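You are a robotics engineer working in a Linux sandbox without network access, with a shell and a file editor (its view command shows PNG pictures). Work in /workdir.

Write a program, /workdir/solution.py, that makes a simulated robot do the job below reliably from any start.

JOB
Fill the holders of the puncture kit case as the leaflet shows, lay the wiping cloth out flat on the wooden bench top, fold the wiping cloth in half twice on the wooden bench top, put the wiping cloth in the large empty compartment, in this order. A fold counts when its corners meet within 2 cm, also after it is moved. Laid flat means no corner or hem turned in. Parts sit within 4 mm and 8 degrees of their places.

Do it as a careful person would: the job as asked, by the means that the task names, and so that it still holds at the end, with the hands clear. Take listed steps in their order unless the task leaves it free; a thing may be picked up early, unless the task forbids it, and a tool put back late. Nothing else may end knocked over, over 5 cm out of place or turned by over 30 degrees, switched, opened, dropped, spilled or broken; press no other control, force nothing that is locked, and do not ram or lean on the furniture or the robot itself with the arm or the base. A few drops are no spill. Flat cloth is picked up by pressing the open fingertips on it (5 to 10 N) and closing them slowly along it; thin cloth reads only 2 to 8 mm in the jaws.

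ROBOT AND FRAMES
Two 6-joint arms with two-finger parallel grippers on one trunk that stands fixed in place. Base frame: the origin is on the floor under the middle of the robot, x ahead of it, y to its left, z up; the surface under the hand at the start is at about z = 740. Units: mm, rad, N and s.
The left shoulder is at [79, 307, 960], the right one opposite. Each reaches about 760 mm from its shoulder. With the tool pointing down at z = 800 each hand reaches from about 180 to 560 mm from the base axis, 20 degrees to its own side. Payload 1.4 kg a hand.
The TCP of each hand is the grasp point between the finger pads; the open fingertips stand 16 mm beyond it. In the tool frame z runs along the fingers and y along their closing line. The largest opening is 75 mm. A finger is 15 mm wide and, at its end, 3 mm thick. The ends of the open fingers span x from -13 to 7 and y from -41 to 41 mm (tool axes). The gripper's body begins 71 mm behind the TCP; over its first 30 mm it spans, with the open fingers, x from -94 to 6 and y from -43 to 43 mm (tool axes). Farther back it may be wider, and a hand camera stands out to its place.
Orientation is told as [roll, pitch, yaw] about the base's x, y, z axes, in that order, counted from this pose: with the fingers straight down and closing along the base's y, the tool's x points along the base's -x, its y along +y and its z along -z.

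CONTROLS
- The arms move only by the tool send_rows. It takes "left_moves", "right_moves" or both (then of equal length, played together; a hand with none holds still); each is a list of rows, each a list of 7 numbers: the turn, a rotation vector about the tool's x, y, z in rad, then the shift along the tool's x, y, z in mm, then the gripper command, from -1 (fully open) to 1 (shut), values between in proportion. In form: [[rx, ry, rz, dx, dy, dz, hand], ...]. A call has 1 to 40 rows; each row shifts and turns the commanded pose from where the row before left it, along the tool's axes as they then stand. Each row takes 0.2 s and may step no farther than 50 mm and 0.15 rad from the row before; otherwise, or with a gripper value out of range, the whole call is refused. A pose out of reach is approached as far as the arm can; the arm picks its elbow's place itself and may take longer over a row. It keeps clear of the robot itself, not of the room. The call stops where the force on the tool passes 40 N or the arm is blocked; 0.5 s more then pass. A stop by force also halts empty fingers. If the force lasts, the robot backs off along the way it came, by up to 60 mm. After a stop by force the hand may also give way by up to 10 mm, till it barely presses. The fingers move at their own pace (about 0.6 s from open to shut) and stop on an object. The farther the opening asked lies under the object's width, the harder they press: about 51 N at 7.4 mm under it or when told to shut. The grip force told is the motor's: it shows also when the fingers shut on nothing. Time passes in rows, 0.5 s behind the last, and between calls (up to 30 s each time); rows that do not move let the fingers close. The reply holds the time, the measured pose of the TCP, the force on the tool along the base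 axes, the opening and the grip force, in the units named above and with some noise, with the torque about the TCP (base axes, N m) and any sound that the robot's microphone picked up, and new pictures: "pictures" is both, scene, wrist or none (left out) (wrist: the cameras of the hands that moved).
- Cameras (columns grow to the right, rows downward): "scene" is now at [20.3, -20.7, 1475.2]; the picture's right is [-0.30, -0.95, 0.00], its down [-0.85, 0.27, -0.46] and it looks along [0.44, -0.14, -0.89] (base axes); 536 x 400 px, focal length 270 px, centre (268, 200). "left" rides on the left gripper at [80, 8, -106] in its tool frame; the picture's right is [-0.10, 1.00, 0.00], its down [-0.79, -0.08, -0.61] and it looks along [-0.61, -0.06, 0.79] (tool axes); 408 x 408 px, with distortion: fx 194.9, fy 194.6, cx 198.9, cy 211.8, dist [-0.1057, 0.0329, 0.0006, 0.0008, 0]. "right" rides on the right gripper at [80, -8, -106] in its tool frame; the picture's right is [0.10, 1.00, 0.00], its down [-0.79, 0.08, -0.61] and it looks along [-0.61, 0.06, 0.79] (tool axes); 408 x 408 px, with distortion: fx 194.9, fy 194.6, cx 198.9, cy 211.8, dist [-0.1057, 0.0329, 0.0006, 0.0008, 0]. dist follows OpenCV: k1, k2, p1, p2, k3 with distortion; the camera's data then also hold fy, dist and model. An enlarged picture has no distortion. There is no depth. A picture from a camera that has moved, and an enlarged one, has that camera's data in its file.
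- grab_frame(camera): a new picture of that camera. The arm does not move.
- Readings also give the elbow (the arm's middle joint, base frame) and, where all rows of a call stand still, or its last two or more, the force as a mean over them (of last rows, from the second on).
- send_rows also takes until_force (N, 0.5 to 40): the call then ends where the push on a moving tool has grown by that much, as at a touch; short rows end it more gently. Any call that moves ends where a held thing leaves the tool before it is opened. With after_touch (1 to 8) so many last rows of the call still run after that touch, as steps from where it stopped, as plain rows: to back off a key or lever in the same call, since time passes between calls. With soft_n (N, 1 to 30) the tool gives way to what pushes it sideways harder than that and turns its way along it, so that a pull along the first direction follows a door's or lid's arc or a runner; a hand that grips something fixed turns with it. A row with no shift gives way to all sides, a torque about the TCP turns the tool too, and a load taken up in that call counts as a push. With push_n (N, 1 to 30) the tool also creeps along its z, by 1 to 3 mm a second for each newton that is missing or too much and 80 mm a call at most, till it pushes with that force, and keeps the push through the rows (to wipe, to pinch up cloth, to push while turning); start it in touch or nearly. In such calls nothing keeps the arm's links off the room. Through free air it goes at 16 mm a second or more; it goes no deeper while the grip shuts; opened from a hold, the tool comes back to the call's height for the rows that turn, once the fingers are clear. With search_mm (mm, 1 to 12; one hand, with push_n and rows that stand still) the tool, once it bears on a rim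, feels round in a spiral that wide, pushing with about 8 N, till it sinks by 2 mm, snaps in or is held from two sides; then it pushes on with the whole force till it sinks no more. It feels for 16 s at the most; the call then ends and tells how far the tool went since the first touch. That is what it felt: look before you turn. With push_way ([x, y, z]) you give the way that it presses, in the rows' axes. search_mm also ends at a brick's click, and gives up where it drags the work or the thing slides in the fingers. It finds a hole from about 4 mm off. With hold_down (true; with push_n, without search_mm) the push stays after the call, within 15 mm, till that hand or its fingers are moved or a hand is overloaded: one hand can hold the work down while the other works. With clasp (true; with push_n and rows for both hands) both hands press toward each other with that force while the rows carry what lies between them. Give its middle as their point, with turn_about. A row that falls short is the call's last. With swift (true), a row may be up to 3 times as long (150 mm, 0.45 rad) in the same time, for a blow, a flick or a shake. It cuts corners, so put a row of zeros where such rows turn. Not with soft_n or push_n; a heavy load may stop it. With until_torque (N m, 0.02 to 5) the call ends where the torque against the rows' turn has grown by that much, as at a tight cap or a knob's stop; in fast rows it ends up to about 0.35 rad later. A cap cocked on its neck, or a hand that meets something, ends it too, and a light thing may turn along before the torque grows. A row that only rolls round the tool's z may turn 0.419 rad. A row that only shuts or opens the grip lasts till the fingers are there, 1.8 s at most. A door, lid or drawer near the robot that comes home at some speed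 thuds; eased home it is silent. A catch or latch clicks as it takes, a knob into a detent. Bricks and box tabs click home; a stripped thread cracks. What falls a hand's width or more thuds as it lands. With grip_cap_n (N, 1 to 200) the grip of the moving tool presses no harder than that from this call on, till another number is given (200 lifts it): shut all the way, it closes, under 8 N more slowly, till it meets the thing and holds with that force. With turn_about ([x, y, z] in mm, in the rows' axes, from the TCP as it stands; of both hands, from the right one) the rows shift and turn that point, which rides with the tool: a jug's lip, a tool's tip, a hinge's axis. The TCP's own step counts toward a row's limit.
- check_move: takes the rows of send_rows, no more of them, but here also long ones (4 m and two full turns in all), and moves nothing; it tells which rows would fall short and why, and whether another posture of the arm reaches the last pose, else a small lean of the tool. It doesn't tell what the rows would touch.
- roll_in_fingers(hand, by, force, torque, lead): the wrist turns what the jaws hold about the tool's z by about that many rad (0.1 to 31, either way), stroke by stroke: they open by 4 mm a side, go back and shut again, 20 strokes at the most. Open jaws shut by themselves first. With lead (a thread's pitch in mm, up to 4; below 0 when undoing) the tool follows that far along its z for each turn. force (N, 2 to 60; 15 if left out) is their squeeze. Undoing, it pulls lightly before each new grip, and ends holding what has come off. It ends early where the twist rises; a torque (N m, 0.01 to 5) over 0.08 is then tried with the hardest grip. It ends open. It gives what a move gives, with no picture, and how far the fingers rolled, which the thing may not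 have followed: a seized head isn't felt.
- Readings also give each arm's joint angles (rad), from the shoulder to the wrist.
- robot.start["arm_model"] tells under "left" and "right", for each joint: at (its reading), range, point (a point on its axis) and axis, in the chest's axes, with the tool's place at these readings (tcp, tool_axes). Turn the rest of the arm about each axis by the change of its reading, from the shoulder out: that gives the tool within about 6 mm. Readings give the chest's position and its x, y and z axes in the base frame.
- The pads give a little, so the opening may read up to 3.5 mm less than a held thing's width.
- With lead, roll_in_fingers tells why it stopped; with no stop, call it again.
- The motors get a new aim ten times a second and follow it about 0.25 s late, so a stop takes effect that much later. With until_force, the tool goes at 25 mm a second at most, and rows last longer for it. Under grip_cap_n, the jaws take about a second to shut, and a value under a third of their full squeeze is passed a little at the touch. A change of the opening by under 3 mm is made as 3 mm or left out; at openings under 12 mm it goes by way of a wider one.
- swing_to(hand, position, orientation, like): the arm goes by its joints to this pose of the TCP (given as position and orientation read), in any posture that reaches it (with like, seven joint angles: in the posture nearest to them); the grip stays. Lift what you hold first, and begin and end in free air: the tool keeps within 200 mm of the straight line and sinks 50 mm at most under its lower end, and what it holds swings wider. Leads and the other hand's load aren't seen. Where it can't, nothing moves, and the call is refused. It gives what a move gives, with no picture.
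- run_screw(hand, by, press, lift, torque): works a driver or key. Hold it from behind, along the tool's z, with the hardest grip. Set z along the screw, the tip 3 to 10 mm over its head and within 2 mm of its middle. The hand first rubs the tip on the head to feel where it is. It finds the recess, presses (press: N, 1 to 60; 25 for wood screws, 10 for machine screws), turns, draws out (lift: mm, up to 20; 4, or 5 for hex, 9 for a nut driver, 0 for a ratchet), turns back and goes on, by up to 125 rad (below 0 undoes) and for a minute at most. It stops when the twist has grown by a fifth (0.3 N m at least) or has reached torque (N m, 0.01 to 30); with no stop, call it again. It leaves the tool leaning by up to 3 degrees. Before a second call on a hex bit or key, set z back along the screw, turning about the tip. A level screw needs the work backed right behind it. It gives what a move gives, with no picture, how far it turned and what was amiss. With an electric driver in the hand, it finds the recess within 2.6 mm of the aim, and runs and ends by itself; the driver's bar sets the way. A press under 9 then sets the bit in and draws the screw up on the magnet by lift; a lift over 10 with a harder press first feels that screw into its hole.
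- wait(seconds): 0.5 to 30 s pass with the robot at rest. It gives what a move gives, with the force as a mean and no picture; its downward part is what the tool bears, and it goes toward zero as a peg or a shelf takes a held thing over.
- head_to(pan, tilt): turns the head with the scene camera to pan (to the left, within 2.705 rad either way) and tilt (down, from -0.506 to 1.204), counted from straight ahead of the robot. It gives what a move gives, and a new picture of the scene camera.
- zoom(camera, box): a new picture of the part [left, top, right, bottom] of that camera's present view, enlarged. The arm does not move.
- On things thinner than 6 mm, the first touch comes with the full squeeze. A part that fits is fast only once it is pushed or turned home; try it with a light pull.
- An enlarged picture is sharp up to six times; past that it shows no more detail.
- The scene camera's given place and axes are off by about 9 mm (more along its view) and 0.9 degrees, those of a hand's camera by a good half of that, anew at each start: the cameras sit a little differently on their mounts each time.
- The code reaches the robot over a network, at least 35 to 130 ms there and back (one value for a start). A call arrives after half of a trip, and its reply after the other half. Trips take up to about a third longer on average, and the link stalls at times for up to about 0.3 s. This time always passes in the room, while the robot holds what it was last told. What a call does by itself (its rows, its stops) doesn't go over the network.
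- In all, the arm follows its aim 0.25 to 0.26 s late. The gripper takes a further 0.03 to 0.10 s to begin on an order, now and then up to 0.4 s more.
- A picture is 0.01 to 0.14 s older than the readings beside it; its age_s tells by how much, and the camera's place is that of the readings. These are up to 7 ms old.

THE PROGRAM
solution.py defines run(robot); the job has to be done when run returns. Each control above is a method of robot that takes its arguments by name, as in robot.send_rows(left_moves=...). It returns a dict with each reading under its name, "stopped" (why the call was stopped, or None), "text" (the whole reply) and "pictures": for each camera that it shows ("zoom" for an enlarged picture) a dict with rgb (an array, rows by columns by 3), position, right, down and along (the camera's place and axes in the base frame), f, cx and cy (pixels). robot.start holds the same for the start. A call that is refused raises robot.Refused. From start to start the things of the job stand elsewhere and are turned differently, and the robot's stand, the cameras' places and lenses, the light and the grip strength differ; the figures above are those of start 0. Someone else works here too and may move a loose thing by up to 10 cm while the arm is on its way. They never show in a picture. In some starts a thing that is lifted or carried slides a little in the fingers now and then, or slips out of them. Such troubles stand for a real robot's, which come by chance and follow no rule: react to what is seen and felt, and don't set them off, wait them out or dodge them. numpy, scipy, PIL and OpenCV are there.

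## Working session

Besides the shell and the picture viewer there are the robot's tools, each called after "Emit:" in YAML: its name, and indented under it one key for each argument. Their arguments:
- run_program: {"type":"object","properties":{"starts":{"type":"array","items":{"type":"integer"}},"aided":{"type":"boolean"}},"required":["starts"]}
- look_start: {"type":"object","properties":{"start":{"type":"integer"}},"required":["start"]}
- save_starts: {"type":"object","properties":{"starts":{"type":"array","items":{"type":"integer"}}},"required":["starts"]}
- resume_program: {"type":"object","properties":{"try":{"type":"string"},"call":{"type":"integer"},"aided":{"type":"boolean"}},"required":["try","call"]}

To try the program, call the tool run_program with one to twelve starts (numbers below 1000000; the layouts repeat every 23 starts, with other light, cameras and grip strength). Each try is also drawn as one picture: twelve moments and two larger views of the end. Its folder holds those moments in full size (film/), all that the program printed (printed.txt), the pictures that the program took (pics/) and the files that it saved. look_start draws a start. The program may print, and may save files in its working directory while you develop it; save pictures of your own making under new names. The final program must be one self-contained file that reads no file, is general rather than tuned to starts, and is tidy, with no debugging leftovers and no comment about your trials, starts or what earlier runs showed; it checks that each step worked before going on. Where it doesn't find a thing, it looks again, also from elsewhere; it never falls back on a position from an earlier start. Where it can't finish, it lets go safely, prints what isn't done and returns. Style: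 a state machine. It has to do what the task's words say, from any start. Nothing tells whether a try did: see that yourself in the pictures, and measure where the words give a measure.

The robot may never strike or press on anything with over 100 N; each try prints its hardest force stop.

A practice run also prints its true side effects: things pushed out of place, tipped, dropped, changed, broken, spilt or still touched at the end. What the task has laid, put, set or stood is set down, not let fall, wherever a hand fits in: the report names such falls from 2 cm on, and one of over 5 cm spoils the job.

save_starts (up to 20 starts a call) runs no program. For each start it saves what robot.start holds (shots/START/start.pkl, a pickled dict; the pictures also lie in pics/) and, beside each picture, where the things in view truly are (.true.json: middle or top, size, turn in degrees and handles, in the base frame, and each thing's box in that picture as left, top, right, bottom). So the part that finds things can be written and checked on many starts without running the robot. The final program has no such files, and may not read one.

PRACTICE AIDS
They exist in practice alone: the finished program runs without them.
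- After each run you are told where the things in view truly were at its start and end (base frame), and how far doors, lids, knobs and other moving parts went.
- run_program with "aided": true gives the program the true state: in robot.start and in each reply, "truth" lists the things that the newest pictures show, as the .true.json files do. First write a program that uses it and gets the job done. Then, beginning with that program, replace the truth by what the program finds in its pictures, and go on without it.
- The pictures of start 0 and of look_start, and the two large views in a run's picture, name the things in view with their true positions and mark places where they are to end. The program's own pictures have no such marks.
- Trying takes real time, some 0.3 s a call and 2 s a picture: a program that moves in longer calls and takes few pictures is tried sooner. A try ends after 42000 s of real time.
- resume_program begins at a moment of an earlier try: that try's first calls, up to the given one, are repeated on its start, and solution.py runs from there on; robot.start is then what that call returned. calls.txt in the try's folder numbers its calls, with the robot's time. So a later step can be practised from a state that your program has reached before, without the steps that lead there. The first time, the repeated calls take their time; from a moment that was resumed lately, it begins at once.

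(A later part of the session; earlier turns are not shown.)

```bash
cd /workdir && cat src/85_clothhands.py src/87_clothwork.py
```

```text
Grip = namedtuple("Grip", "cost tool yaw tilt")


class ClothHands:
    """Pinches the cloth with one hand or both, carries it and lays it down."""
    PRESS = 8.5

    def __init__(self, rig):
        self.rig, self.grips, self.room = rig, {}, 12

    def holds(self, hand):
        return hand in self.grips and 1.0 < self.rig.width(hand) < 16

    # Postures

    def _reaches(self, hand, T):
        return reach_margin(hand, T) > -0.1 and self.rig.margin(hand, T, 15) > 0.08

    def _choices(self, options):
        """Choices of a grip for each hand with which the arms stay apart, the best first."""
        for grips in sorted(product(*options.values()), key=lambda grips: sum(grip.cost for grip in grips)):
            choice = dict(zip(options, grips))
            tools = [choice[hand].tool for hand in HANDS if hand in choice]
            readings = map(self.rig.calibration.reading_for, HANDS, tools)
            if len(tools) == 1 or arms_gap(*tools) > self.room and arms_gap(*readings) > self.room + 2:
                yield choice

    def _upright(self, hand, place, yaw):
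        """Postures with both fingertips on the bench, the least tilted first."""
        for tilt in sorted(np.arange(-0.48, 0.81, 0.08), key=abs):
            T = tips_pose(place, yaw, tilt)
            if self._reaches(hand, T) and self._reaches(hand, shifted(T, EZ * 30)):
                yield Grip(3 * tilt ** 2 + 0.1 * abs(wrap(yaw - bearing(hand, place))), T, yaw, tilt)

    def _pinching(self, hand, place, across, freedom, skew):
        for off, flip in product(np.unique(np.linspace(-freedom, freedom, 7)), (-1, 1)):
            yaw = wrap(heading(across) + off + flip * np.pi / 2)
            for grip in self._upright(hand, place, yaw + skew):
                yield grip._replace(cost=grip.cost + abs(off), yaw=yaw)

    def _holding(self, hand, grip, place, turn, lean):
        """Postures with the fingertips at a place; they cost the more, the farther they are from the lean asked for."""
        yaw = grip.yaw + turn
        best_tilt, best_sway = grip.tilt + lean @ level(yaw), lean @ level(yaw + np.pi / 2)
        tilts = best_tilt + np.arange(-0.3, 0.9, 0.1)
        for tilt in tilts[(tilts > -0.52) & (tilts < min(0.8 + (place[2] - BENCH_Z) / 200, 1.2))]:
            for sway in sorted(np.arange(-1.0, 1.05, 0.1), key=lambda sway: abs(sway - best_sway)):
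                T = tips_pose(place, yaw, tilt, sway)
                if self._reaches(hand, T) and over_bench(T) > 6:
                    yield Grip(2 * (tilt - best_tilt) ** 2 + (sway - best_sway) ** 2, T, yaw, tilt)
                    break

    def _station(self, grips, places, turn=0.0, lean=0 * EZ):
        return next(self._choices({hand: list(self._holding(hand, grips[hand], place, turn, lean))
                                   for hand, place in places.items()}), None)

    def plan(self, places, across, freedom=0.0, stations=(), skews=(0.0, 0.0)):
        """The best grips at places that close about along a direction and can be taken through stations, or None.

        Where the cloth lies askew, so does the grip, and it is turned straight on the way to the first station.
        """
        options = {hand: list(self._pinching(hand, places[hand], across, freedom, skew)) for hand, skew in zip(places, skews)}
        for self.room in (40, 12):
            tried = Counter()
            for grips in self._choices(options):
                facing = tuple(level(grip.yaw) @ np.cross(EZ, across) > 0 for grip in grips.values())
                tried[facing] += 1
                if tried[facing] in (1, 4, 12) and all(self._station(grips, *station) for station in stations):
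                    return grips
        return None

    def _track(self, paths, off):
        """Postures for as much of their paths as the fingertips can follow on the bench; two hands lean apart."""
        track = []
        for places in zip(*paths.values()):
            options = {}
            for hand, place in zip(paths, places):
                grip = Grip(0, None, bearing(hand, paths[hand][0]) + off * SIDE[hand], 0)
                options[hand] = (islice(self._upright(hand, place, grip.yaw), 1) if len(paths) == 1
                                 else self._holding(hand, grip, place, 0, -EY * SIDE[hand] * 0.45))
            track.append(next(self._choices(options), None))
            if track[-1] is None:
                return track[:-1]
        return track

    # Moves

    def hover(self, cloth, grips, opening, sight):
        """Bring the open fingers over their grips; gives these as the hands' own cameras place them."""
        rig = self.rig
        if grips is None:
            raise Setback("the cloth is out of reach")
        rig.jaws.update(dict.fromkeys(grips, opening))
        rise = max(28, *(BENCH_Z + 140 - apply(grip.tool, CAMERA)[2] for grip in grips.values()))
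        self._approach({hand: shifted(grip.tool, EZ * rise) for hand, grip in grips.items()})
        sighted = {}
        for hand, grip in grips.items():
            shift = cloth.shift_in(rig.look(hand), at_height(apply(grip.tool, TIPS), cloth.grid[0, 0, 2]), sight)
            if shift is None:
                raise Setback("the cloth is not where it was seen")
            sighted[hand] = grip._replace(tool=shifted(grip.tool, shift))
        return sighted

    def _press(self, tools, force):
        """Set the fingertips straight down at poses and press; gives the poses that the hands then aim at."""
        rig = self.rig
        rig.go({hand: [shifted(T, EZ * 9)] for hand, T in tools.items()}, 70)
        for hand, T in tools.items():
            rig.ease(hand, shifted(T, EZ * 7), 1.5)
        aims = {hand: pressing(hand, T, force) for hand, T in tools.items()}
        rig.go({hand: [shifted(rig.aimed(hand), -EZ * 11)] * 2 + [T] for hand, T in aims.items()}, 50, rest=1, loaded=True)
        for hand in tools: trace_hand(rig, hand, tools[hand])
        return aims

    def stroke(self, cloth, *paths, sight=150):
        """Draw the cloth along one path or two under the fingertips, which leaves no crease in it; False if out of reach."""
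        self.room = 20
        track = max((self._track(dict(zip(hands, paths)), off)
                     for hands in combinations(HANDS, len(paths)) for off in np.arange(-0.75, 0.8, 0.25)),
                    key=lambda track: len(track) - max((grip.cost for step in track for grip in step.values()), default=0) / 3)
        if len(track) < 2:
            return False
        hands = self._press({hand: grip.tool for hand, grip in self.hover(cloth, track[0], 20 if len(paths) == 1 else 3, sight).items()}, 4.5)
        trace("stroke", "both" if len(hands) > 1 else list(hands)[0], len(track), len(paths[0]))
        self.rig.move({hand: [pressing(hand, step[hand].tool, 4.5) for step in track[1:]] for hand in hands}, 70, rest=1, loaded=True)
        for hand in hands: trace_hand(self.rig, hand)
        self.rig.move({hand: [shifted(self.rig.at(hand), EZ * rise) for rise in (3, 25)] for hand in hands}, 70)
        return True

    def pinch(self, cloth, grips, sight=70, press=PRESS, toward=0 * EZ):
        """Press the fingers on the cloth, shut them and lift them a little.

        Where layers must not shift, the fingers shut toward the one that pins them down. Fingers that stay
        empty try again, harder and farther that way; gives by how much they were moved.
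        """
        rig, way = self.rig, toward * 18
        for force, deeper in ((press, 0), (1.6 * press, 13)):
            tools = {hand: shifted(grip.tool, toward * deeper) for hand, grip in self.hover(cloth, grips, 40.0, sight).items()}
            aims = self._press(tools, force)
            rig.work_jaws(0.0, {hand: shifted(T, way) for hand, T in aims.items()}, grip_cap_n=200)
            rig.move({hand: [shifted(T, way + EZ * 8)] for hand, T in tools.items()}, 70)
            self.grips.update(grips)
            for hand in tools: trace("pinch", hand, grips[hand].yaw, grips[hand].tilt, rig.width(hand))
            grips = {hand: grip for hand, grip in grips.items() if not self.holds(hand)}
            if not grips:
                return toward * deeper
        raise Setback("the fingers did not get hold of the cloth")

    def take_edge(self, cloth, hand, place, inward, stations):
        """Take a folded edge with all its layers: one finger pins them at a place, and the other, a little lower,
        closes in from outside."""
        grips = self.plan({hand: place - inward * 18}, inward, 0.0, stations)
        for grip in list((grips or {}).values()):
            sway = 0.05 * inward @ level(grip.yaw + np.pi / 2)
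            grips[hand] = grip._replace(tool=tips_pose(place - inward * 18, grip.yaw, grip.tilt, sway))
        return self.pinch(cloth, grips, 150, 4.0, inward)

    def _approach(self, targets):
        """Bring hands to poses; two come in from the sides."""
        middle = np.mean([T[:3, 3] for T in targets.values()], 0)
        for hand, T in targets.items():
            out = (T[:3, 3] - middle) * [1, 1, 0]
            self.rig.travel(hand, self._aside(hand, T, unit(out) * max(130 - np.linalg.norm(out), 0)), BENCH_Z + 90)
        self.rig.move({hand: [T] for hand, T in targets.items()}, rest=1)

    def _aside(self, hand, T, way):
        return self.rig.raised(hand, shifted(T, way), T[2, 3] + 25)

    def carry(self, stations, speed=100.0):
        """Take the held places through stations: a point for each hand, how far the hands have turned, and which
        way and how far the fingers lean."""
        choices = [self._station(self.grips, *station) for station in stations]
        if None in choices:
            raise Setback("the cloth cannot be taken there")
        while choices:
            paths = {hand: [choice[hand].tool for choice in choices] for hand in self.grips}
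            stopped = self.rig.move(paths, speed, loaded=len(paths) > 1)
            if not all(self.holds(hand) for hand in paths):
                raise Setback("the cloth slipped from the fingers")
            choices = choices[self.rig.passed(paths):] if stopped else []

    def set_down(self, toward):
        """Lower whatever is still held, drawing it out toward a place, and let go."""
        empty = [hand for hand in self.grips if not self.holds(hand)]
        for hand in empty:
            del self.grips[hand]
            self.rig.set_jaws(hand, 44.0)
            self.rig.park(hand)
        tips = {hand: apply(self.rig.at(hand), TIPS) for hand in self.grips}
        if tips:
            way = toward - np.mean(list(tips.values()), 0)
            for share in np.array([1, 0.5, 0]) * min(-way[2] / 120, 1):
                station = {hand: at_height(tip + way * share, BENCH_Z + 10) for hand, tip in tips.items()}, 0.0
                if self._station(self.grips, *station):
                    self.carry([station])
                    break
            self.let_go(0 * way)

    def let_go(self, onward, opening=44.0, smooth=False, hands=HANDS):
        """Open the fingers and rise. To smooth the pinched place out, upright fingers press on it as they open."""
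        rig = self.rig
        tools = {hand: rig.at(hand) for hand in hands if self.grips.pop(hand, None)}
        starts, ends, aims = dict(tools), {}, {}
        for hand, T in tools.items():
            if smooth and abs(T[2, 1]) < 0.15:
                T = shifted(T, EZ * (BENCH_Z + 2 + 5.5 * abs(T[2, 0]) - apply(T, TIPS)[2]))
                ends[hand] = shifted(T, onward * opening / 2)
                starts[hand], aims[hand] = (pressing(hand, held, 6.0) for held in (T, ends[hand]))
            else:
                aims[hand] = ends[hand] = shifted(T, onward * 8 + EZ * abs(T[2, 1]) * opening / 2)
        rig.move({hand: [T] for hand, T in starts.items()}, 50, loaded=True)
        rig.work_jaws(opening, aims)
        for hand in tools: trace_hand(rig, hand)
        middle = np.mean([T[:3, 3] for T in ends.values()], 0)
        rig.move({hand: [T, shifted(T, EZ * 22), self._aside(hand, shifted(T, EZ * 22), unit(T[:3, 3] - middle) * 60)]
                  for hand, T in ends.items()}, 80)


# The second fold's half circle: the turn, the rise, the slack in mm, and how far the fingers lean over the cloth.
SWING = ((0, 0.2, 0, 0), (0.3, 0.4, 6, 0), (0.9, 0.5, 10, 0), (1.57, 0.52, 11, 0.1), (2.1, 0.48, 10, 0.3),
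         (2.53, 0.4, 7, 0.5), (2.83, 0.3, 4, 0.7), (3.02, 0.18, 2, 0.8), (3.1, 0.1, 0, 0.9), (np.pi, 0.02, 0, 0.9))


class ClothWork:
    """Spreads, folds and stows the cloth, on the free strip of bench beside the parts board."""

    def __init__(self, rig, board):
        self.rig, self.hands, self.board = rig, ClothHands(rig), board
        self.y = min(0.0, apply(board, rectangle(BOARD_HALF))[:, 1].min() - CLOTH_SIDE / 2 - 35)
        self.begin(0)

    def begin(self, sense):
        """Start over. The cloth is best laid out from its near hem, or with a sense of -1 from its far one."""
        self.lays = self.stretches = self.strokes = self.pulls = 0
        self.sense = sense
        self.turned = 0.0  # how far the hand that holds the first crease has turned since it took it
        self.crease = -EY  # which way the second crease faces

    def point(self, x, aside, height):
        return np.array([x, self.y + aside, BENCH_Z + height])

    def look(self):
        self.rig.park(*(hand for hand in HANDS if not self.hands.holds(hand)))
        for pan, tilt in HEAD_POSES:
            covered = spot_cloth(self.rig.turn_head(pan, tilt))
            if covered is not None:
                cloth = ClothMap(self.rig.zoom_on(covered[::5], 75), covered.mean(0))
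                if cloth.area > 8000:
                    trace_cloth(cloth)
                    return cloth
        raise Setback("the cloth was not found")

    def off_board(self, points):
        """How far points are from the parts board."""
        return outside(self.board, BOARD_HALF, points).min()

    # Spreading

    def spread(self):
        """One step toward a flat cloth; True once it is flat."""
        cloth = self.look()
        if cloth.unevenness < 1.25 + 0.2 * self.strokes + 0.08 * self.lays and self.off_board(cloth.outline) > 0:
            return True
        opened = cloth.area / CLOTH_SIDE ** 2
        hems = sorted((hem for hem in cloth.hems() if hem.flaws < 4.5),
                      key=lambda hem: hem.flaws + (0.15 + 0.4 * self.sense) * hem.outward[0] + 1.5 * hem.outward[1] ** 4)[:3]
        trace("hems", [(round(h.flaws, 1), round(h.outward[0], 1)) for h in hems])
        if not (self._drag(cloth) or opened < 0.9 and self._fetch(cloth) or opened > 0.66 and self._stretch(cloth)
                or opened > 0.75 and self._smooth(cloth)
                or (opened > 0.7 or self.lays < 3 * self.pulls + 3) and any(self._lay(cloth, hem, opened < 0.7) for hem in hems)):
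            self._pull(cloth)
        return False

    def _fetch(self, cloth):
        """Draw the cloth toward the robot by the middle of its near side."""
        side = cloth.side_facing(-EX)
        start = at_height(cloth.hold_near(side.middle, side.outward, 24, 20), BENCH_Z)
        return start[0] > 340 and self.hands.stroke(cloth, np.linspace(start, self.point(265, -20, 0), 6))

    def _stretch(self, cloth):
        """Draw the left and the right side apart where a pleat between them is deepest; False if there is none."""
        left, right = cloth.side_facing(EY).points[::-1], cloth.side_facing(-EY).points
        options = []
        for shares in ((0.88, 0.88), (0.55, 0.88), (0.88, 0.55), (0.5, 0.5), (0.12, 0.12)):
            a, b = (at_height(cloth.hold_near(side[int(share * len(side))], EX, 0, 20), BENCH_Z)
                    for side, share in zip((left, right), shares))
            lack = np.hypot(CLOTH_SIDE - 40, CLOTH_SIDE * (shares[0] - shares[1])) - np.linalg.norm(a - b)
            leftward = np.clip(self.y + 110 - a[1], 0, lack)
            options.append((lack, [a, a + unit(a - b) * (leftward + 6)], [b, b + unit(b - a) * (lack - leftward + 6)]))
        trace("CLOTH stretch", [int(p[0]) for p in options])
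        self.stretches += 1
        return self.stretches < 6 and any(self.hands.stroke(cloth, *paths) for lack, *paths
                                          in sorted(options, key=itemgetter(0), reverse=True) if 12 < lack < 100)

    def _smooth(self, cloth):
        """Draw the cloth away from its most uneven side, which then trails flat."""
        def roughness(k):
            before, side, after = (cloth.sides[(k + step) % 4] for step in (-1, 0, 1))
            drawn_in = CLOTH_SIDE - min(before.length, after.length)
            return side.sag + drawn_in + 10 * self.sense * side.outward[0] - 6 * side.turns.sum()

        side = cloth.sides[max(range(4), key=roughness) - 2]
        way = side.outward * min(75, self.off_board(side.points + side.outward * 75) + 70)
        way[0] = max(way[0], min(205 - cloth.outline[:, 0].min(), 0))
        start = side.middle - side.outward * 35
        trace("CLOTH smooth", way)
        self.strokes += 1
        return self.strokes < 4 and self.hands.stroke(cloth, [start, start + way])

    def _drag(self, cloth):
        """Slide the heap sideways past the board by its near right corner, so that the near hem trails straight behind it."""
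        inner = cloth.points[(cloth.depth[cloth.mask] > 24) & (outside(self.board, BOARD_HALF, cloth.points) > 30)]
        beyond = apply(self.board, rectangle(BOARD_HALF))[:, 0].max() + 75
        if not len(inner) or cloth.outline[:, 1].max() < self.y + 175 or cloth.outline[:, 0].min() < beyond - 150:
            return False
        start = at_height(inner[(inner @ level(-0.7 * np.pi)).argmax()], BENCH_Z)
        path = np.linspace(start, self.point(min(start[0], 580), -135, 0), 9)
        path[2:, 0] = np.maximum(path[2:, 0], min(beyond, start[0] + 80))
        return start[1] > path[-1, 1] + 30 and self.hands.stroke(cloth, path, sight=70)

    def _pull(self, cloth):
        """Drag the cloth by one corner, so that a hem trails straight behind it."""
        way = level(np.pi * (0.25 if self.sense < 0 and self.pulls % 2 == 0 else -0.75))
        around = 50 if cloth.area < 0.3 * CLOTH_SIDE ** 2 else 16
        self.sense, self.strokes, self.pulls = 0, 0, self.pulls + 1
        for corner in sorted(cloth.corners, key=lambda k: -cloth.outline[k] @ way - 25 * min(cloth.turns[k], 1.4)):
            tip = cloth.outline[corner]
            outward = unit(tip - cloth.points[np.linalg.norm(cloth.points - tip, axis=1) < 45].mean(0))
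            place = cloth.hold_near(tip, outward, 24, around)
            place[2] += (BOARD_TOP - BENCH_Z) * (self.off_board(place) < 12)
            plans = []
            for hand in HANDS:
                trail = self._trailing(hand, place)
                grips = self.hands.plan({hand: place}, outward, 1.2, trail)
                if grips:
                    plans.append((grips[hand].cost + trail[-1][0][hand][1] / 100, grips, trail))
            if plans:
                _, grips, trail = min(plans, key=itemgetter(0))
                self.hands.pinch(cloth, grips)
                self.hands.carry(trail)
                self.hands.let_go(-EY, smooth=True)
                return
        raise Setback("no corner of the cloth is within reach")

    def _trailing(self, hand, start):
        """Stations that draw the cloth out behind a corner; where there is no run-up, it is first lifted back."""
        goal = self.point(370, -125, 0)
        goal[1] = max(goal[1], ARM_BASE[hand][1] - 540)
        path = [start + (goal - start) * share + EZ * height for share, height in ((0.15, 45), (0.5, 45), (1, 20), (1, 8))]
        if np.linalg.norm(goal - start) < 200:
            path[:1] = [goal + [40, 100, 200], goal + [60, 270, 280], goal + [40, 200, 120]]
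        return [({hand: point}, 0.0) for point in path]

    def _lay(self, cloth, hem, doubled):
        """Hang the cloth up by the ends of a hem and draw it out over the bench, if the hands can do that.

        A doubled cloth is pinched far from its edges, where the fingers take the top layer alone.
        """
        inset, depth, around = (50, 55, 45) if doubled else (19 if hem.flaws < 1.4 else 45, 32, 19)
        places, skews, span = {}, [], min(len(hem.points) + 20, CLOTH_SIDE)
        for hand in HANDS:
            corner, skew = hem.end_for(hand)
            outward = rot(EZ * skew) @ hem.outward
            places[hand] = cloth.hold_near(corner + rot(EZ * skew) @ unit(hem.middle - corner) * inset, outward, depth, around)
            span -= abs(np.cross(places[hand] - corner, outward)[2]) + 2
            skews.append(skew)
        sense, apart = np.sign(hem.outward[0]), places["left"] - places["right"]
        trace("CLOTH lay", skews, span, np.linalg.norm(apart), hem.flaws)
        stations = self._draping(places, np.cross(unit(apart), EZ) * sense,
                                 CLOTH_SIDE - depth - 10, self.point(400 + (152 - depth) * sense, 0, 0), EX * sense,
                                 np.linalg.norm(apart) - span, 60, ((18, 24), (0, 6)))
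        if self.off_board(list(places.values())) < 30 or np.linalg.norm(places["left"] - places["right"]) < 120:
            return False
        grips = self.hands.plan(places, hem.outward, 0.0, [stations[2], stations[-2]], skews)
        if grips:
            self.lays, self.stretches, self.strokes, self.sense = self.lays + 1, 3, 0, sense
            self.hands.pinch(cloth, grips)
            self._drape(stations)
            self.hands.let_go(EX * sense, smooth=True)
        return bool(grips)

    @staticmethod
    def _draping(places, facing, length, end, onward, slack=2, slide=55, ending=((0, 8),)):
        """Stations that hang so long a cloth up from some places, turn it to face onward, and draw it out to an end."""
        start, turn = np.mean(list(places.values()), 0), wrap(heading(onward) - heading(facing))
        top = end - onward * (length + slide) + EZ * (length + 30)
        rising = [(start + EZ * length * 0.5, 0), (at_height((2 * start + top) / 3, top[2]), turn / 3), (top, turn)]
        slope = [(-length * rest - slide * lag, length * rest + 8) for rest, lag in ((1, 0.85), (0.85, 0.4), (0.5, 0.15), (0.15, 0))]
        sinking = [(end + onward * ahead + EZ * height, turn) for ahead, height in (*slope, *ending)]
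        offsets = {hand: place - start - unit(place - start) * slack / 2 for hand, place in places.items()}
        return [({hand: middle + rot(EZ * turned) @ offset for hand, offset in offsets.items()}, turned)
                for middle, turned in rising + sinking]

    def _drape(self, stations):
        self.hands.carry(stations[:3])
        self.rig.robot.wait(seconds=1.0)
        trace_hang(self.rig)
        self.hands.carry(stations[3:])

    # Folding

    def fold_once(self):
        """Lift the cloth by the line that halves it, so that its halves hang together, and lay it down crease first.

        The right hand keeps hold of its end of the crease, where both layers are joined, for the second fold.
        """
        cloth, length = self.look(), CLOTH_SIDE / 2 - 18
        right, left = cloth.box.reshape(2, 2, 3).mean(1)
        along = unit(left - right)
        facing = np.cross(EZ, along)
        places = {"left": cloth.halfway(left - along * 15, facing) - facing * 1.5, "right": cloth.halfway(right + along * 15, facing)}
        stations = self._draping(places, facing, length, self.point(378, -20, 0), -EX)
        stations[-4:] = [(*station, EX * lean) for station, lean in zip(stations[-4:], (0.27, 0.63, 0.9, 0.9))]
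        ends, self.turned, _ = stations[-1]
        swing = self._swinging(ends["right"], ends["left"])
        self.hands.pinch(cloth, self.hands.plan(places, facing, 0.0, stations[2::5] + swing[3::3]), 180)
        self._drape(stations)
        tc(self.rig, "laid")
        self.hands.let_go(-EX, 20, hands=["left"])

    def fold_twice(self):
        """Swing the right end of the crease round onto its left end."""
        cloth, hand = self.look(), "right"
        left, right = cloth.side_facing(-EX).ends
        along = unit(cloth.box[2] - cloth.box[1])
        inward = np.cross(along, EZ)
        if not self.hands.holds(hand):
            self.turned = 0.0
            self.hands.take_edge(cloth, hand, right + along * 20 + inward * 18, inward, self._swinging(right, left)[3::3])
        start = at_height(apply(self.rig.at(hand), TIPS), left[2])
        end = left - along * V.get("short", 6) + inward * V.get("in2", 13) + EZ * 10
        trace_swing(self, cloth, start)
        self.hands.carry(self._swinging(start, end)[:6], 80)
        self.rig.robot.wait(seconds=0.5)
        trace_wide(self.rig, hand)
        shift = cloth.shift_in(self.rig.look(hand), left, 55)
        self.hands.carry(self._swinging(start, end + (0 if shift is None else shift))[6:], 60)
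        trace_views(self.rig, "down")
        self.hands.let_go(-inward, 20)

    def _swinging(self, start, end):
        """Stations on a half circle that leans over the cloth's open side, so that the free corners trail into place."""
        stations = []
        for turn, rise, slack, sway in V.get("tab", SWING):
            outward = level(heading(start - end) + turn)
            way = (outward * np.cos(rise) + EZ * np.sin(rise)) * (np.linalg.norm(end - start) / 2 - slack)
            stations.append(({"right": (start + end) / 2 + way}, self.turned + turn, outward * rise + np.cross(outward, EZ) * sway))
        return stations

    # Stowing

    def stow(self):
        """Draw the folded cloth by its closed corner over the case's wall and into the compartment."""
        cloth, hand, case = self.look(), "right", self.rig.calibration.case()
        crease = cloth.side_facing(self.crease)
        facing = unit(crease.outward - crease.along)
        held = cloth.box[(cloth.box @ facing).argmax()] - facing * 34
        diagonal = heading(case[:3, 0] * np.sign(case[0, 0])) - 0.75 * np.pi
        end = apply(case, [COMPARTMENT_X, 0, CASE_FLOOR]) + level(diagonal) * V.get("end3", 72)
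        stations = self._towing(hand, held, facing, end, diagonal)
        self.hands.take_edge(cloth, hand, held, -crease.outward, stations)
        try:
            self.hands.carry(stations, 80)
        finally:
            closing = self.rig.at(hand)[:3, 1]
            self.crease = closing * np.sign(closing @ crease.outward)
        self.hands.let_go(0 * EX, 30)

    @staticmethod
    def _towing(hand, start, facing, end, diagonal):
        """Stations on a curve over the wall. The hand turns as the trailing cloth does, and at last onto the diagonal."""
        way = level(diagonal + 0.5) * min(np.linalg.norm(end - start) / 2, 200)
        gate, bend = end - way, end - 1.3 * way
        path = [(1 - t) ** 2 * start + 2 * t * (1 - t) * bend + t ** 2 * gate for t in np.linspace(0, 1, 61)]
        path += list(np.linspace(gate, end, 61)[1:])
        tail, stations = start - facing * 125, []
        for step, point in enumerate(path):
            tail = point - unit(point - tail) * 125
            yaw = np.interp(step, (85, 120), (heading(point - tail), diagonal - V.get("lag3", 0.27)))
            height = np.interp(step, (0, 40, 60, 100, 120), (12, 25, 50, 45, 8))
            stations.append(({hand: point + EZ * height}, wrap(yaw - heading(facing))))
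        return stations[10::10]

    def settle(self, view, case, leeway):
        """Whether a view shows the cloth within the compartment's walls; if it is only partly there, it is drawn in."""
        frame = case @ pose(np.eye(3), [COMPARTMENT_X, 0, CASE_FLOOR])
        cloth = ClothMap(view, frame[:3, 3], 220, frame[2, 3] + 5)
        points = apply(inverse(frame), cloth.points) * [1, 1, 0]
        inside = np.abs(points).max(1) < 70
        if cloth.area < 8000 or inside.sum() < 1500:
            raise Setback("the cloth is not in the compartment")
        trace_cloth(cloth)
        trace("CLOTH in", "%d" % np.abs(points).max(), "%d %d" % tuple((points.min(0) + points.max(0))[:2] / 2), cloth.folds)
        if np.abs(points).max() < COMPARTMENT_HALF + leeway:
            return True
        way = -(points.min(0) + points.max(0)) / 2
        options = points[inside & (cloth.depth[cloth.mask] > 12)]
        start = options[np.linalg.norm(options + way / 2, axis=1).argmin()]
        self.hands.stroke(cloth, apply(frame, [start, np.clip(start + way + unit(way) * 4, -65, 65)]), sight=110)
        return False
```

```bash
cd /workdir && cat src/50_cloth.py src/90_machine.py
```

```text
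# ----------------------------------------------------------------------------- the cloth

CLOTH_SIDE = 276.0
# The right, far, left and near side after one fold and after two, and how far they may be off.
FOLDED_SIDES = (((134, 276, 140, 276), (16, 16, 11, 18)), ((145, 134, 145, 134), (14, 14, 14, 14)))


def cloth_mask(rgb, seen, pitch, least=0.19):
    """The red cloth with its white stripes and its sheen, in a top view."""
    redness, warmth = hues(rgb)
    red = morph((redness > least + 0.8 * np.maximum(warmth, 0.1)) & seen, cv2.MORPH_OPEN, 1)
    if not red.any():
        return red
    red &= rgb[..., 0] > 0.3 * np.median(rgb[red, 0])
    sheen = (redness > 0.08 + 1.1 * np.abs(warmth)) & (rgb[..., 0] > 0.8 * np.median(rgb[red, 0]))
    glare = (redness > 0.06 + 0.9 * np.abs(warmth)) & (rgb[..., 0] > 240)
    red |= seen & (sheen & morph(red, cv2.MORPH_DILATE, 16 / pitch) | morph(glare, cv2.MORPH_OPEN, 2))
    return ndimage.binary_fill_holes(morph(red, cv2.MORPH_CLOSE, 9 / pitch))


def spot_cloth(view):
    """The points of the bench that the cloth covers in a wide view, or None."""
    pitch = 4.0
    grid = level_grid((500, -100), 720, pitch, BENCH_Z)
    pixels = view.project(grid)
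    seen = view.shows(pixels) & (np.abs(grid[..., 0] - 500) < 400)
    mask = morph(cloth_mask(sample(view.rgb, pixels), seen, pitch, 0.09), cv2.MORPH_CLOSE, 16 / pitch)
    mask = largest(morph(mask, cv2.MORPH_OPEN, 24 / pitch))
    return grid[mask] if mask.sum() * pitch ** 2 > 6000 else None


class Hem:
    """The stretch of the cloth's outline from one corner to another, anticlockwise."""

    def __init__(self, cloth, first, last):
        count = len(cloth.outline)
        self.points = cloth.outline[(first + np.arange((last - first) % count + 1)) % count]
        self.ends = self.points[[0, -1]]
        self.middle = self.ends.mean(0)
        self.length = np.linalg.norm(self.ends[1] - self.ends[0])
        self.along = unit(self.ends[1] - self.ends[0])
        self.outward = np.cross(self.along, EZ)
        self.sag = np.abs((self.points - self.middle) @ self.outward).max()
        self.corners, self.turns, self.cloth = (first, last), cloth.turns[[first, last]], cloth

    @cached_property
    def flaws(self):
        """About zero for a whole, straight hem between sharp corners."""
        return (abs(self.length - CLOTH_SIDE + 4) / 30 + self.sag / 20 + 6 * self.slant
                + np.maximum(1.35 - self.turns, 0).sum() * 1.5)

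    @property
    def slant(self):
        """How far the stripes beside it are from running along or across it, as they do at a true hem."""
        points, grain = self.cloth.grain
        beside = (points - self.middle) @ self.outward > -55
        return abs(np.angle(grain[beside].sum() * np.exp(-4j * heading(self.along)))) / 4

    @property
    def line(self):
        """The straight line through its middle stretch, as (a, b, c) with a x + b y + c = 0."""
        parts = np.array_split(self.points, 8)
        first, last = (at_height(np.concatenate(part).mean(0), 1) for part in (parts[1:4], parts[4:7]))
        return np.cross(first, last)

    def end_for(self, hand):
        """The corner on a hand's side, and how far the hem is askew there."""
        sense = 1 if self.along[1] * SIDE[hand] < 0 else -1
        points = self.points[::sense][:46]
        return points[0], wrap(heading(sense * (points[-1] - points[len(points) // 6])) - heading(self.along))


class ClothMap:
    """The cloth as seen from above, on a grid of millimetres."""

    def __init__(self, view, centre, half=300, z=BENCH_Z + 2):
        self.view = view
        self.grid = level_grid(np.round(centre[:2]), half, 1.0, z)
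        pixels = view.project(self.grid)
        self.seen = view.shows(pixels)
        self.rgb = sample(view.smooth, pixels)
        self.red = cloth_mask(self.rgb, self.seen, 1.0)
        self.mask = largest(self.red)
        self.points = self.grid[self.mask]
        self.area = len(self.points)

    @cached_property
    def outline(self):
        """Points a millimetre apart, anticlockwise."""
        cells = cv2.findContours(self.mask.astype(np.uint8), cv2.RETR_EXTERNAL, cv2.CHAIN_APPROX_NONE)[0][0][:, 0]
        ring = ndimage.gaussian_filter1d(self.grid[cells[:, 1], cells[:, 0]], 1.5, axis=0, mode="wrap")
        run = np.r_[0, np.cumsum(np.linalg.norm(np.diff(ring, axis=0), axis=1))]
        return np.stack([np.interp(np.arange(run[-1]), run, ring[:, k]) for k in range(3)], 1)

    @cached_property
    def turns(self):
        ahead = np.roll(self.outline, -22, axis=0) - self.outline
        return wrap(heading(ahead.T) - heading(np.roll(ahead, 22, axis=0).T))

    @cached_property
    def corners(self):
        """Places along the outline where it turns sharply."""
        highest = ndimage.maximum_filter1d(self.turns, 51, mode="wrap")
        return np.nonzero((self.turns == highest) & (self.turns > 0.5))[0]

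    @cached_property
    def depth(self):
        """How far each cell lies inside the outline; negative outside."""
        return ndimage.distance_transform_edt(self.mask) - ndimage.distance_transform_edt(~self.mask)

    @cached_property
    def grain(self):
        """Points inside the cloth, and the edges of its stripes there as complex numbers of four times their angle."""
        inside = self.depth > 6
        slopes = np.gradient(ndimage.gaussian_filter(self.rgb[..., 1] / (self.rgb[..., 0] + 1), 1.5))
        slope = (slopes[0] + 1j * slopes[1])[inside]
        return self.grid[inside], np.abs(slope) ** 2 * np.exp(4j * np.angle(slope))

    def _at(self, field, points):
        return sample(field.astype(np.float32), (points - self.grid[0, 0])[..., 1::-1])

    def depth_at(self, points):
        return self._at(self.depth, points)

    def halfway(self, point, way):
        """The middle of a line across the flat cloth. What the line lacks in length lies in waves, told by their sheen."""
        line = point + np.outer(np.arange(-180, 180), way)
        line = line[self.depth_at(line) > 0]
        redness = self._at(ndimage.gaussian_filter(hues(self.rgb)[0], 2), line)
        waves = ((redness / np.median(redness) - 1) ** 2 + 1e-4) * (self.depth_at(line) > 6)
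        run = np.cumsum(1 + max(CLOTH_SIDE - len(line), 0) * waves / waves.sum())
        return line[np.searchsorted(run, run[-1] / 2)]

    def hold_near(self, point, outward, depth, around=16):
        """The nearest place for a fingertip that has so much cloth ahead of it and some on all sides."""
        near = self.points[np.linalg.norm(self.points - point, axis=1) < depth + around + 32]
        lack = np.maximum(around - self.depth_at(near), 0) + np.maximum(-self.depth_at(near + outward * depth), 0)
        return near[(np.linalg.norm(near - point, axis=1) + 5 * lack).argmin()]

    def hems(self):
        return [Hem(self, first, last) for first in self.corners for last in self.corners if first != last]

    @cached_property
    def sides(self):
        """The four sides of a roughly rectangular outline."""
        yaw = np.radians(cv2.minAreaRect(self.outline[:, :2].astype(np.float32))[2])
        tips = [(self.outline @ (rot(EZ * (yaw + np.pi * (0.25 + k / 2))) @ EX)).argmax() for k in range(5)]
        return [Hem(self, first, last) for first, last in zip(tips, tips[1:])]

    def side_facing(self, direction):
        return max(self.sides, key=lambda side: side.outward @ direction)

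    @property
    def unevenness(self):
        """Under one where the cloth lies flat with no corner or hem turned in."""
        return max((1 - self.area / CLOTH_SIDE ** 2) / 0.045,
                   *((CLOTH_SIDE - side.length) / 18 for side in self.sides),
                   *(side.sag / 9 for side in self.sides),
                   *((1.5 - side.turns[0]) / 0.42 for side in self.sides))

    @cached_property
    def box(self):
        """Where the lines of the sides meet: near right, far right, far left and near left."""
        first = self.sides.index(self.side_facing(-EX))
        lines = [side.line for side in (self.sides * 3)[first:first + 5]]
        return np.array([at_height(point / point[2], self.grid[0, 0, 2]) for point in map(np.cross, lines, lines[1:])])

    @property
    def folds(self):
        """How often it is neatly folded in half, judged by its outline: once, twice, or else 0."""
        lengths = np.linalg.norm(self.box - np.roll(self.box, -1, 0), axis=1)
        once, twice = (np.abs((lengths - size) / leeway).max() for size, leeway in FOLDED_SIDES)
        trace("CLOTH", "sides %d %d %d %d" % tuple(lengths))
        ragged = abs(cv2.contourArea(self.box[:, :2].astype(np.float32)) / self.area - 1) > 0.06
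        return 0 if ragged else 1 if once < 1 else 2 if twice < 1 else 0

    def shift_in(self, view, point, radius):
        """How far a point appears shifted in another view, judged by the outline around it; None if that is not there."""
        local = ClothMap(view, point, radius + 15, self.grid[0, 0, 2])
        edge = (local.red ^ morph(local.red, cv2.MORPH_ERODE, 1)) & ndimage.binary_erosion(local.seen, iterations=6)
        edge = local.grid[edge & (np.linalg.norm(local.grid - point, axis=-1) < radius)]
        if len(edge) < 20:
            return None
        edge = edge[::len(edge) // 200 + 1]
        shifts = level_grid((0, 0), 20, 2.0, 0.0).reshape(-1, 3)
        misses = np.minimum(np.abs(self.depth_at(edge[None] - shifts[:, None]) - 1), 5.0).mean(1)
        fit = np.r_[shifts[(misses + 0.05 * np.linalg.norm(shifts, axis=1)).argmin(), :2], 0, 0]
        modes = np.array(np.broadcast_arrays(EX, EY, np.cross(EZ, edge - point), edge - point))
        prior = np.diag(np.array([5, 5, 0.02, 0.03]) ** -2.0) * len(edge) / 4
        for _ in range(8):
            moved = edge - np.tensordot(fit, modes, 1)
            errors = self.depth_at(moved) - 1
            inward = sum(np.outer(self.depth_at(moved + 6 * e) - self.depth_at(moved - 6 * e), e) / 12 for e in (EX, EY))
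            slopes, weights = (modes * inward).sum(-1), 1 / (1 + (errors / 2) ** 2)
            fit += np.linalg.solve(slopes * weights @ slopes.T + prior, slopes * weights @ errors - prior @ fit)
        trace("shift_in", fit * [1, 1, 57, 100], np.median(np.abs(errors)))
        return at_height(fit, 0) if np.median(np.abs(errors)) < 2.5 + 250 / radius else None


class Job:
    """The state machine. A state is a method that does a step, checks it and gives the next state, or None at the end."""
    STEPS = ("filling the holders", "laying the cloth flat", "the first fold", "the second fold", "stowing the cloth")
    SETBACKS = 12  # that a state may have
    VISITS = {"spread": 40, "reopen": 3, "fold_twice": 12, "stow": 12, "settle": 8, "survey": 70}

    def __init__(self, robot):
        self.rig = Rig(robot)
        self.bench = Bench(self.rig)
        self.filler = Filler(self.rig, self.bench)
        self.cloth = None
        self.home = None  # of the case, while it is slid away from there
        self.uncalibrated = list(HANDS)
        self.done = 0  # of the steps
        self.visits, self.setbacks = Counter(), Counter()

    def run(self, state=None):
        state = state or self.find_case
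        while state is not None and self._within_patience(state.__name__):
            trace_state(self, state)
            self.visits[state.__name__] += 1
            try:
                state = state()
            except (Setback, self.rig.robot.Refused) as setback:
                trace("SETBACK", setback)
                self.setbacks[state.__name__] += 1
                self._let_go()
                state = {self.calibrate: self.find_case, self.pick: self.survey, self.place: self.survey,
                         self.fold_once: self.spread, self.fold_twice: self.inspect, self.stow: self.settle,
                         self.settle: self.inspect}.get(state, state)
        self._let_go(*HANDS)
        trace_end(self)
        self._report()

    def _within_patience(self, name):
        return self.setbacks[name] <= self.SETBACKS and self.visits[name] < self.VISITS.get(name, np.inf)

    def _let_go(self, *parked):
        """Set down whatever is held, and park some hands."""
        for _ in range(3):
            with suppress(Setback, self.rig.robot.Refused):
                self.filler.put_back()
                if self.cloth:
                    self.cloth.hands.set_down(self.cloth.point(370, -100, 0))
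                self.rig.park(*parked)
                return

    def _report(self):
        undone = list(self.STEPS[self.done:])
        if self.done and self.filler.empty():
            undone.insert(0, self.STEPS[0])
        if self.home is not None:
            undone.append("sliding the case back to its place")
        print("Not done: " + "; ".join(undone) + "." if undone else "The kit is packed.")

    def _slide(self, goal):
        if self.home is None:
            self.home = self.rig.calibration.case()
        self.bench.slide_case(goal)

    # The states

    def find_case(self):
        self.rig.park(*HANDS)
        self.bench.find_case()
        self.bench.sight_case("scene", self.bench.view_holders())
        return self.calibrate

    def calibrate(self):
        while self.uncalibrated:
            self.bench.calibrate(self.uncalibrated[0])
            self.rig.park(self.uncalibrated.pop(0))
        return self.survey

    def survey(self):
        """See which holders are filled: before each part, before the cloth, and at the very end."""
        self.filler.survey()
        if not self.filler.choose():
            self.done = max(self.done, 1)
            return self.make_room if self.done == 1 else None if self.home is None else self.restore
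        case = self.rig.calibration.case()
        lack = 265 - apply(case, [[RING_X, y, 0] for y, _ in RINGS])[:, 0].min()
        if lack > 35:  # the holders are too close to the robot for a hand to get at them
            self._slide(shifted(case, EX * lack))
            return self.survey
        return self.pick

    def pick(self):
        self.filler.pick()
        return self.place

    def place(self):
        self.filler.place()
        return self.survey

    def make_room(self):
        """Slide the case out of the only part of the bench that both hands reach."""
        self.cloth = ClothWork(self.rig, self.filler.layout.board)
        case = self.rig.calibration.case()
        self._slide(pose(case[:3, :3], [400, self.cloth.y - 380 - 150 * abs(case[1, 0]), BENCH_Z]))
        return self.spread

    def spread(self):
        self.done = 2 if self.cloth.spread() else 1
        return self.fold_once if self.done == 2 else self.spread

    def fold_once(self):
        self.cloth.fold_once()
        return self.inspect

    def fold_twice(self):
        self.cloth.fold_twice()
        return self.inspect

    def inspect(self):
        """See whether the cloth has the folds that it should have by now."""
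        folds = self.cloth.look().folds
        if not folds or folds + 2 < self.done:
            return self.reopen
        self.done = folds + 2
        return self.fold_twice if folds == 1 else self.stow

    def reopen(self):
        self.done = 1
        self._let_go()
        self.cloth.begin(-1)
        return self.spread

    def stow(self):
        self.cloth.stow()
        return self.settle

    def settle(self):
        """See that the cloth lies within the compartment."""
        view = self.bench.view_from_above("right", COMPARTMENT_X)
        case = self.bench.sight_case("right", view)
        if not self.cloth.settle(view, self.rig.calibration.case() if case is None else case, self.visits["settle"]):
            return self.settle
        self.done = 5
        return self.restore

    def restore(self):
        self.bench.slide_case(self.home)
        self.home = None
        return self.survey


def run(robot):
    Job(robot).run()
```

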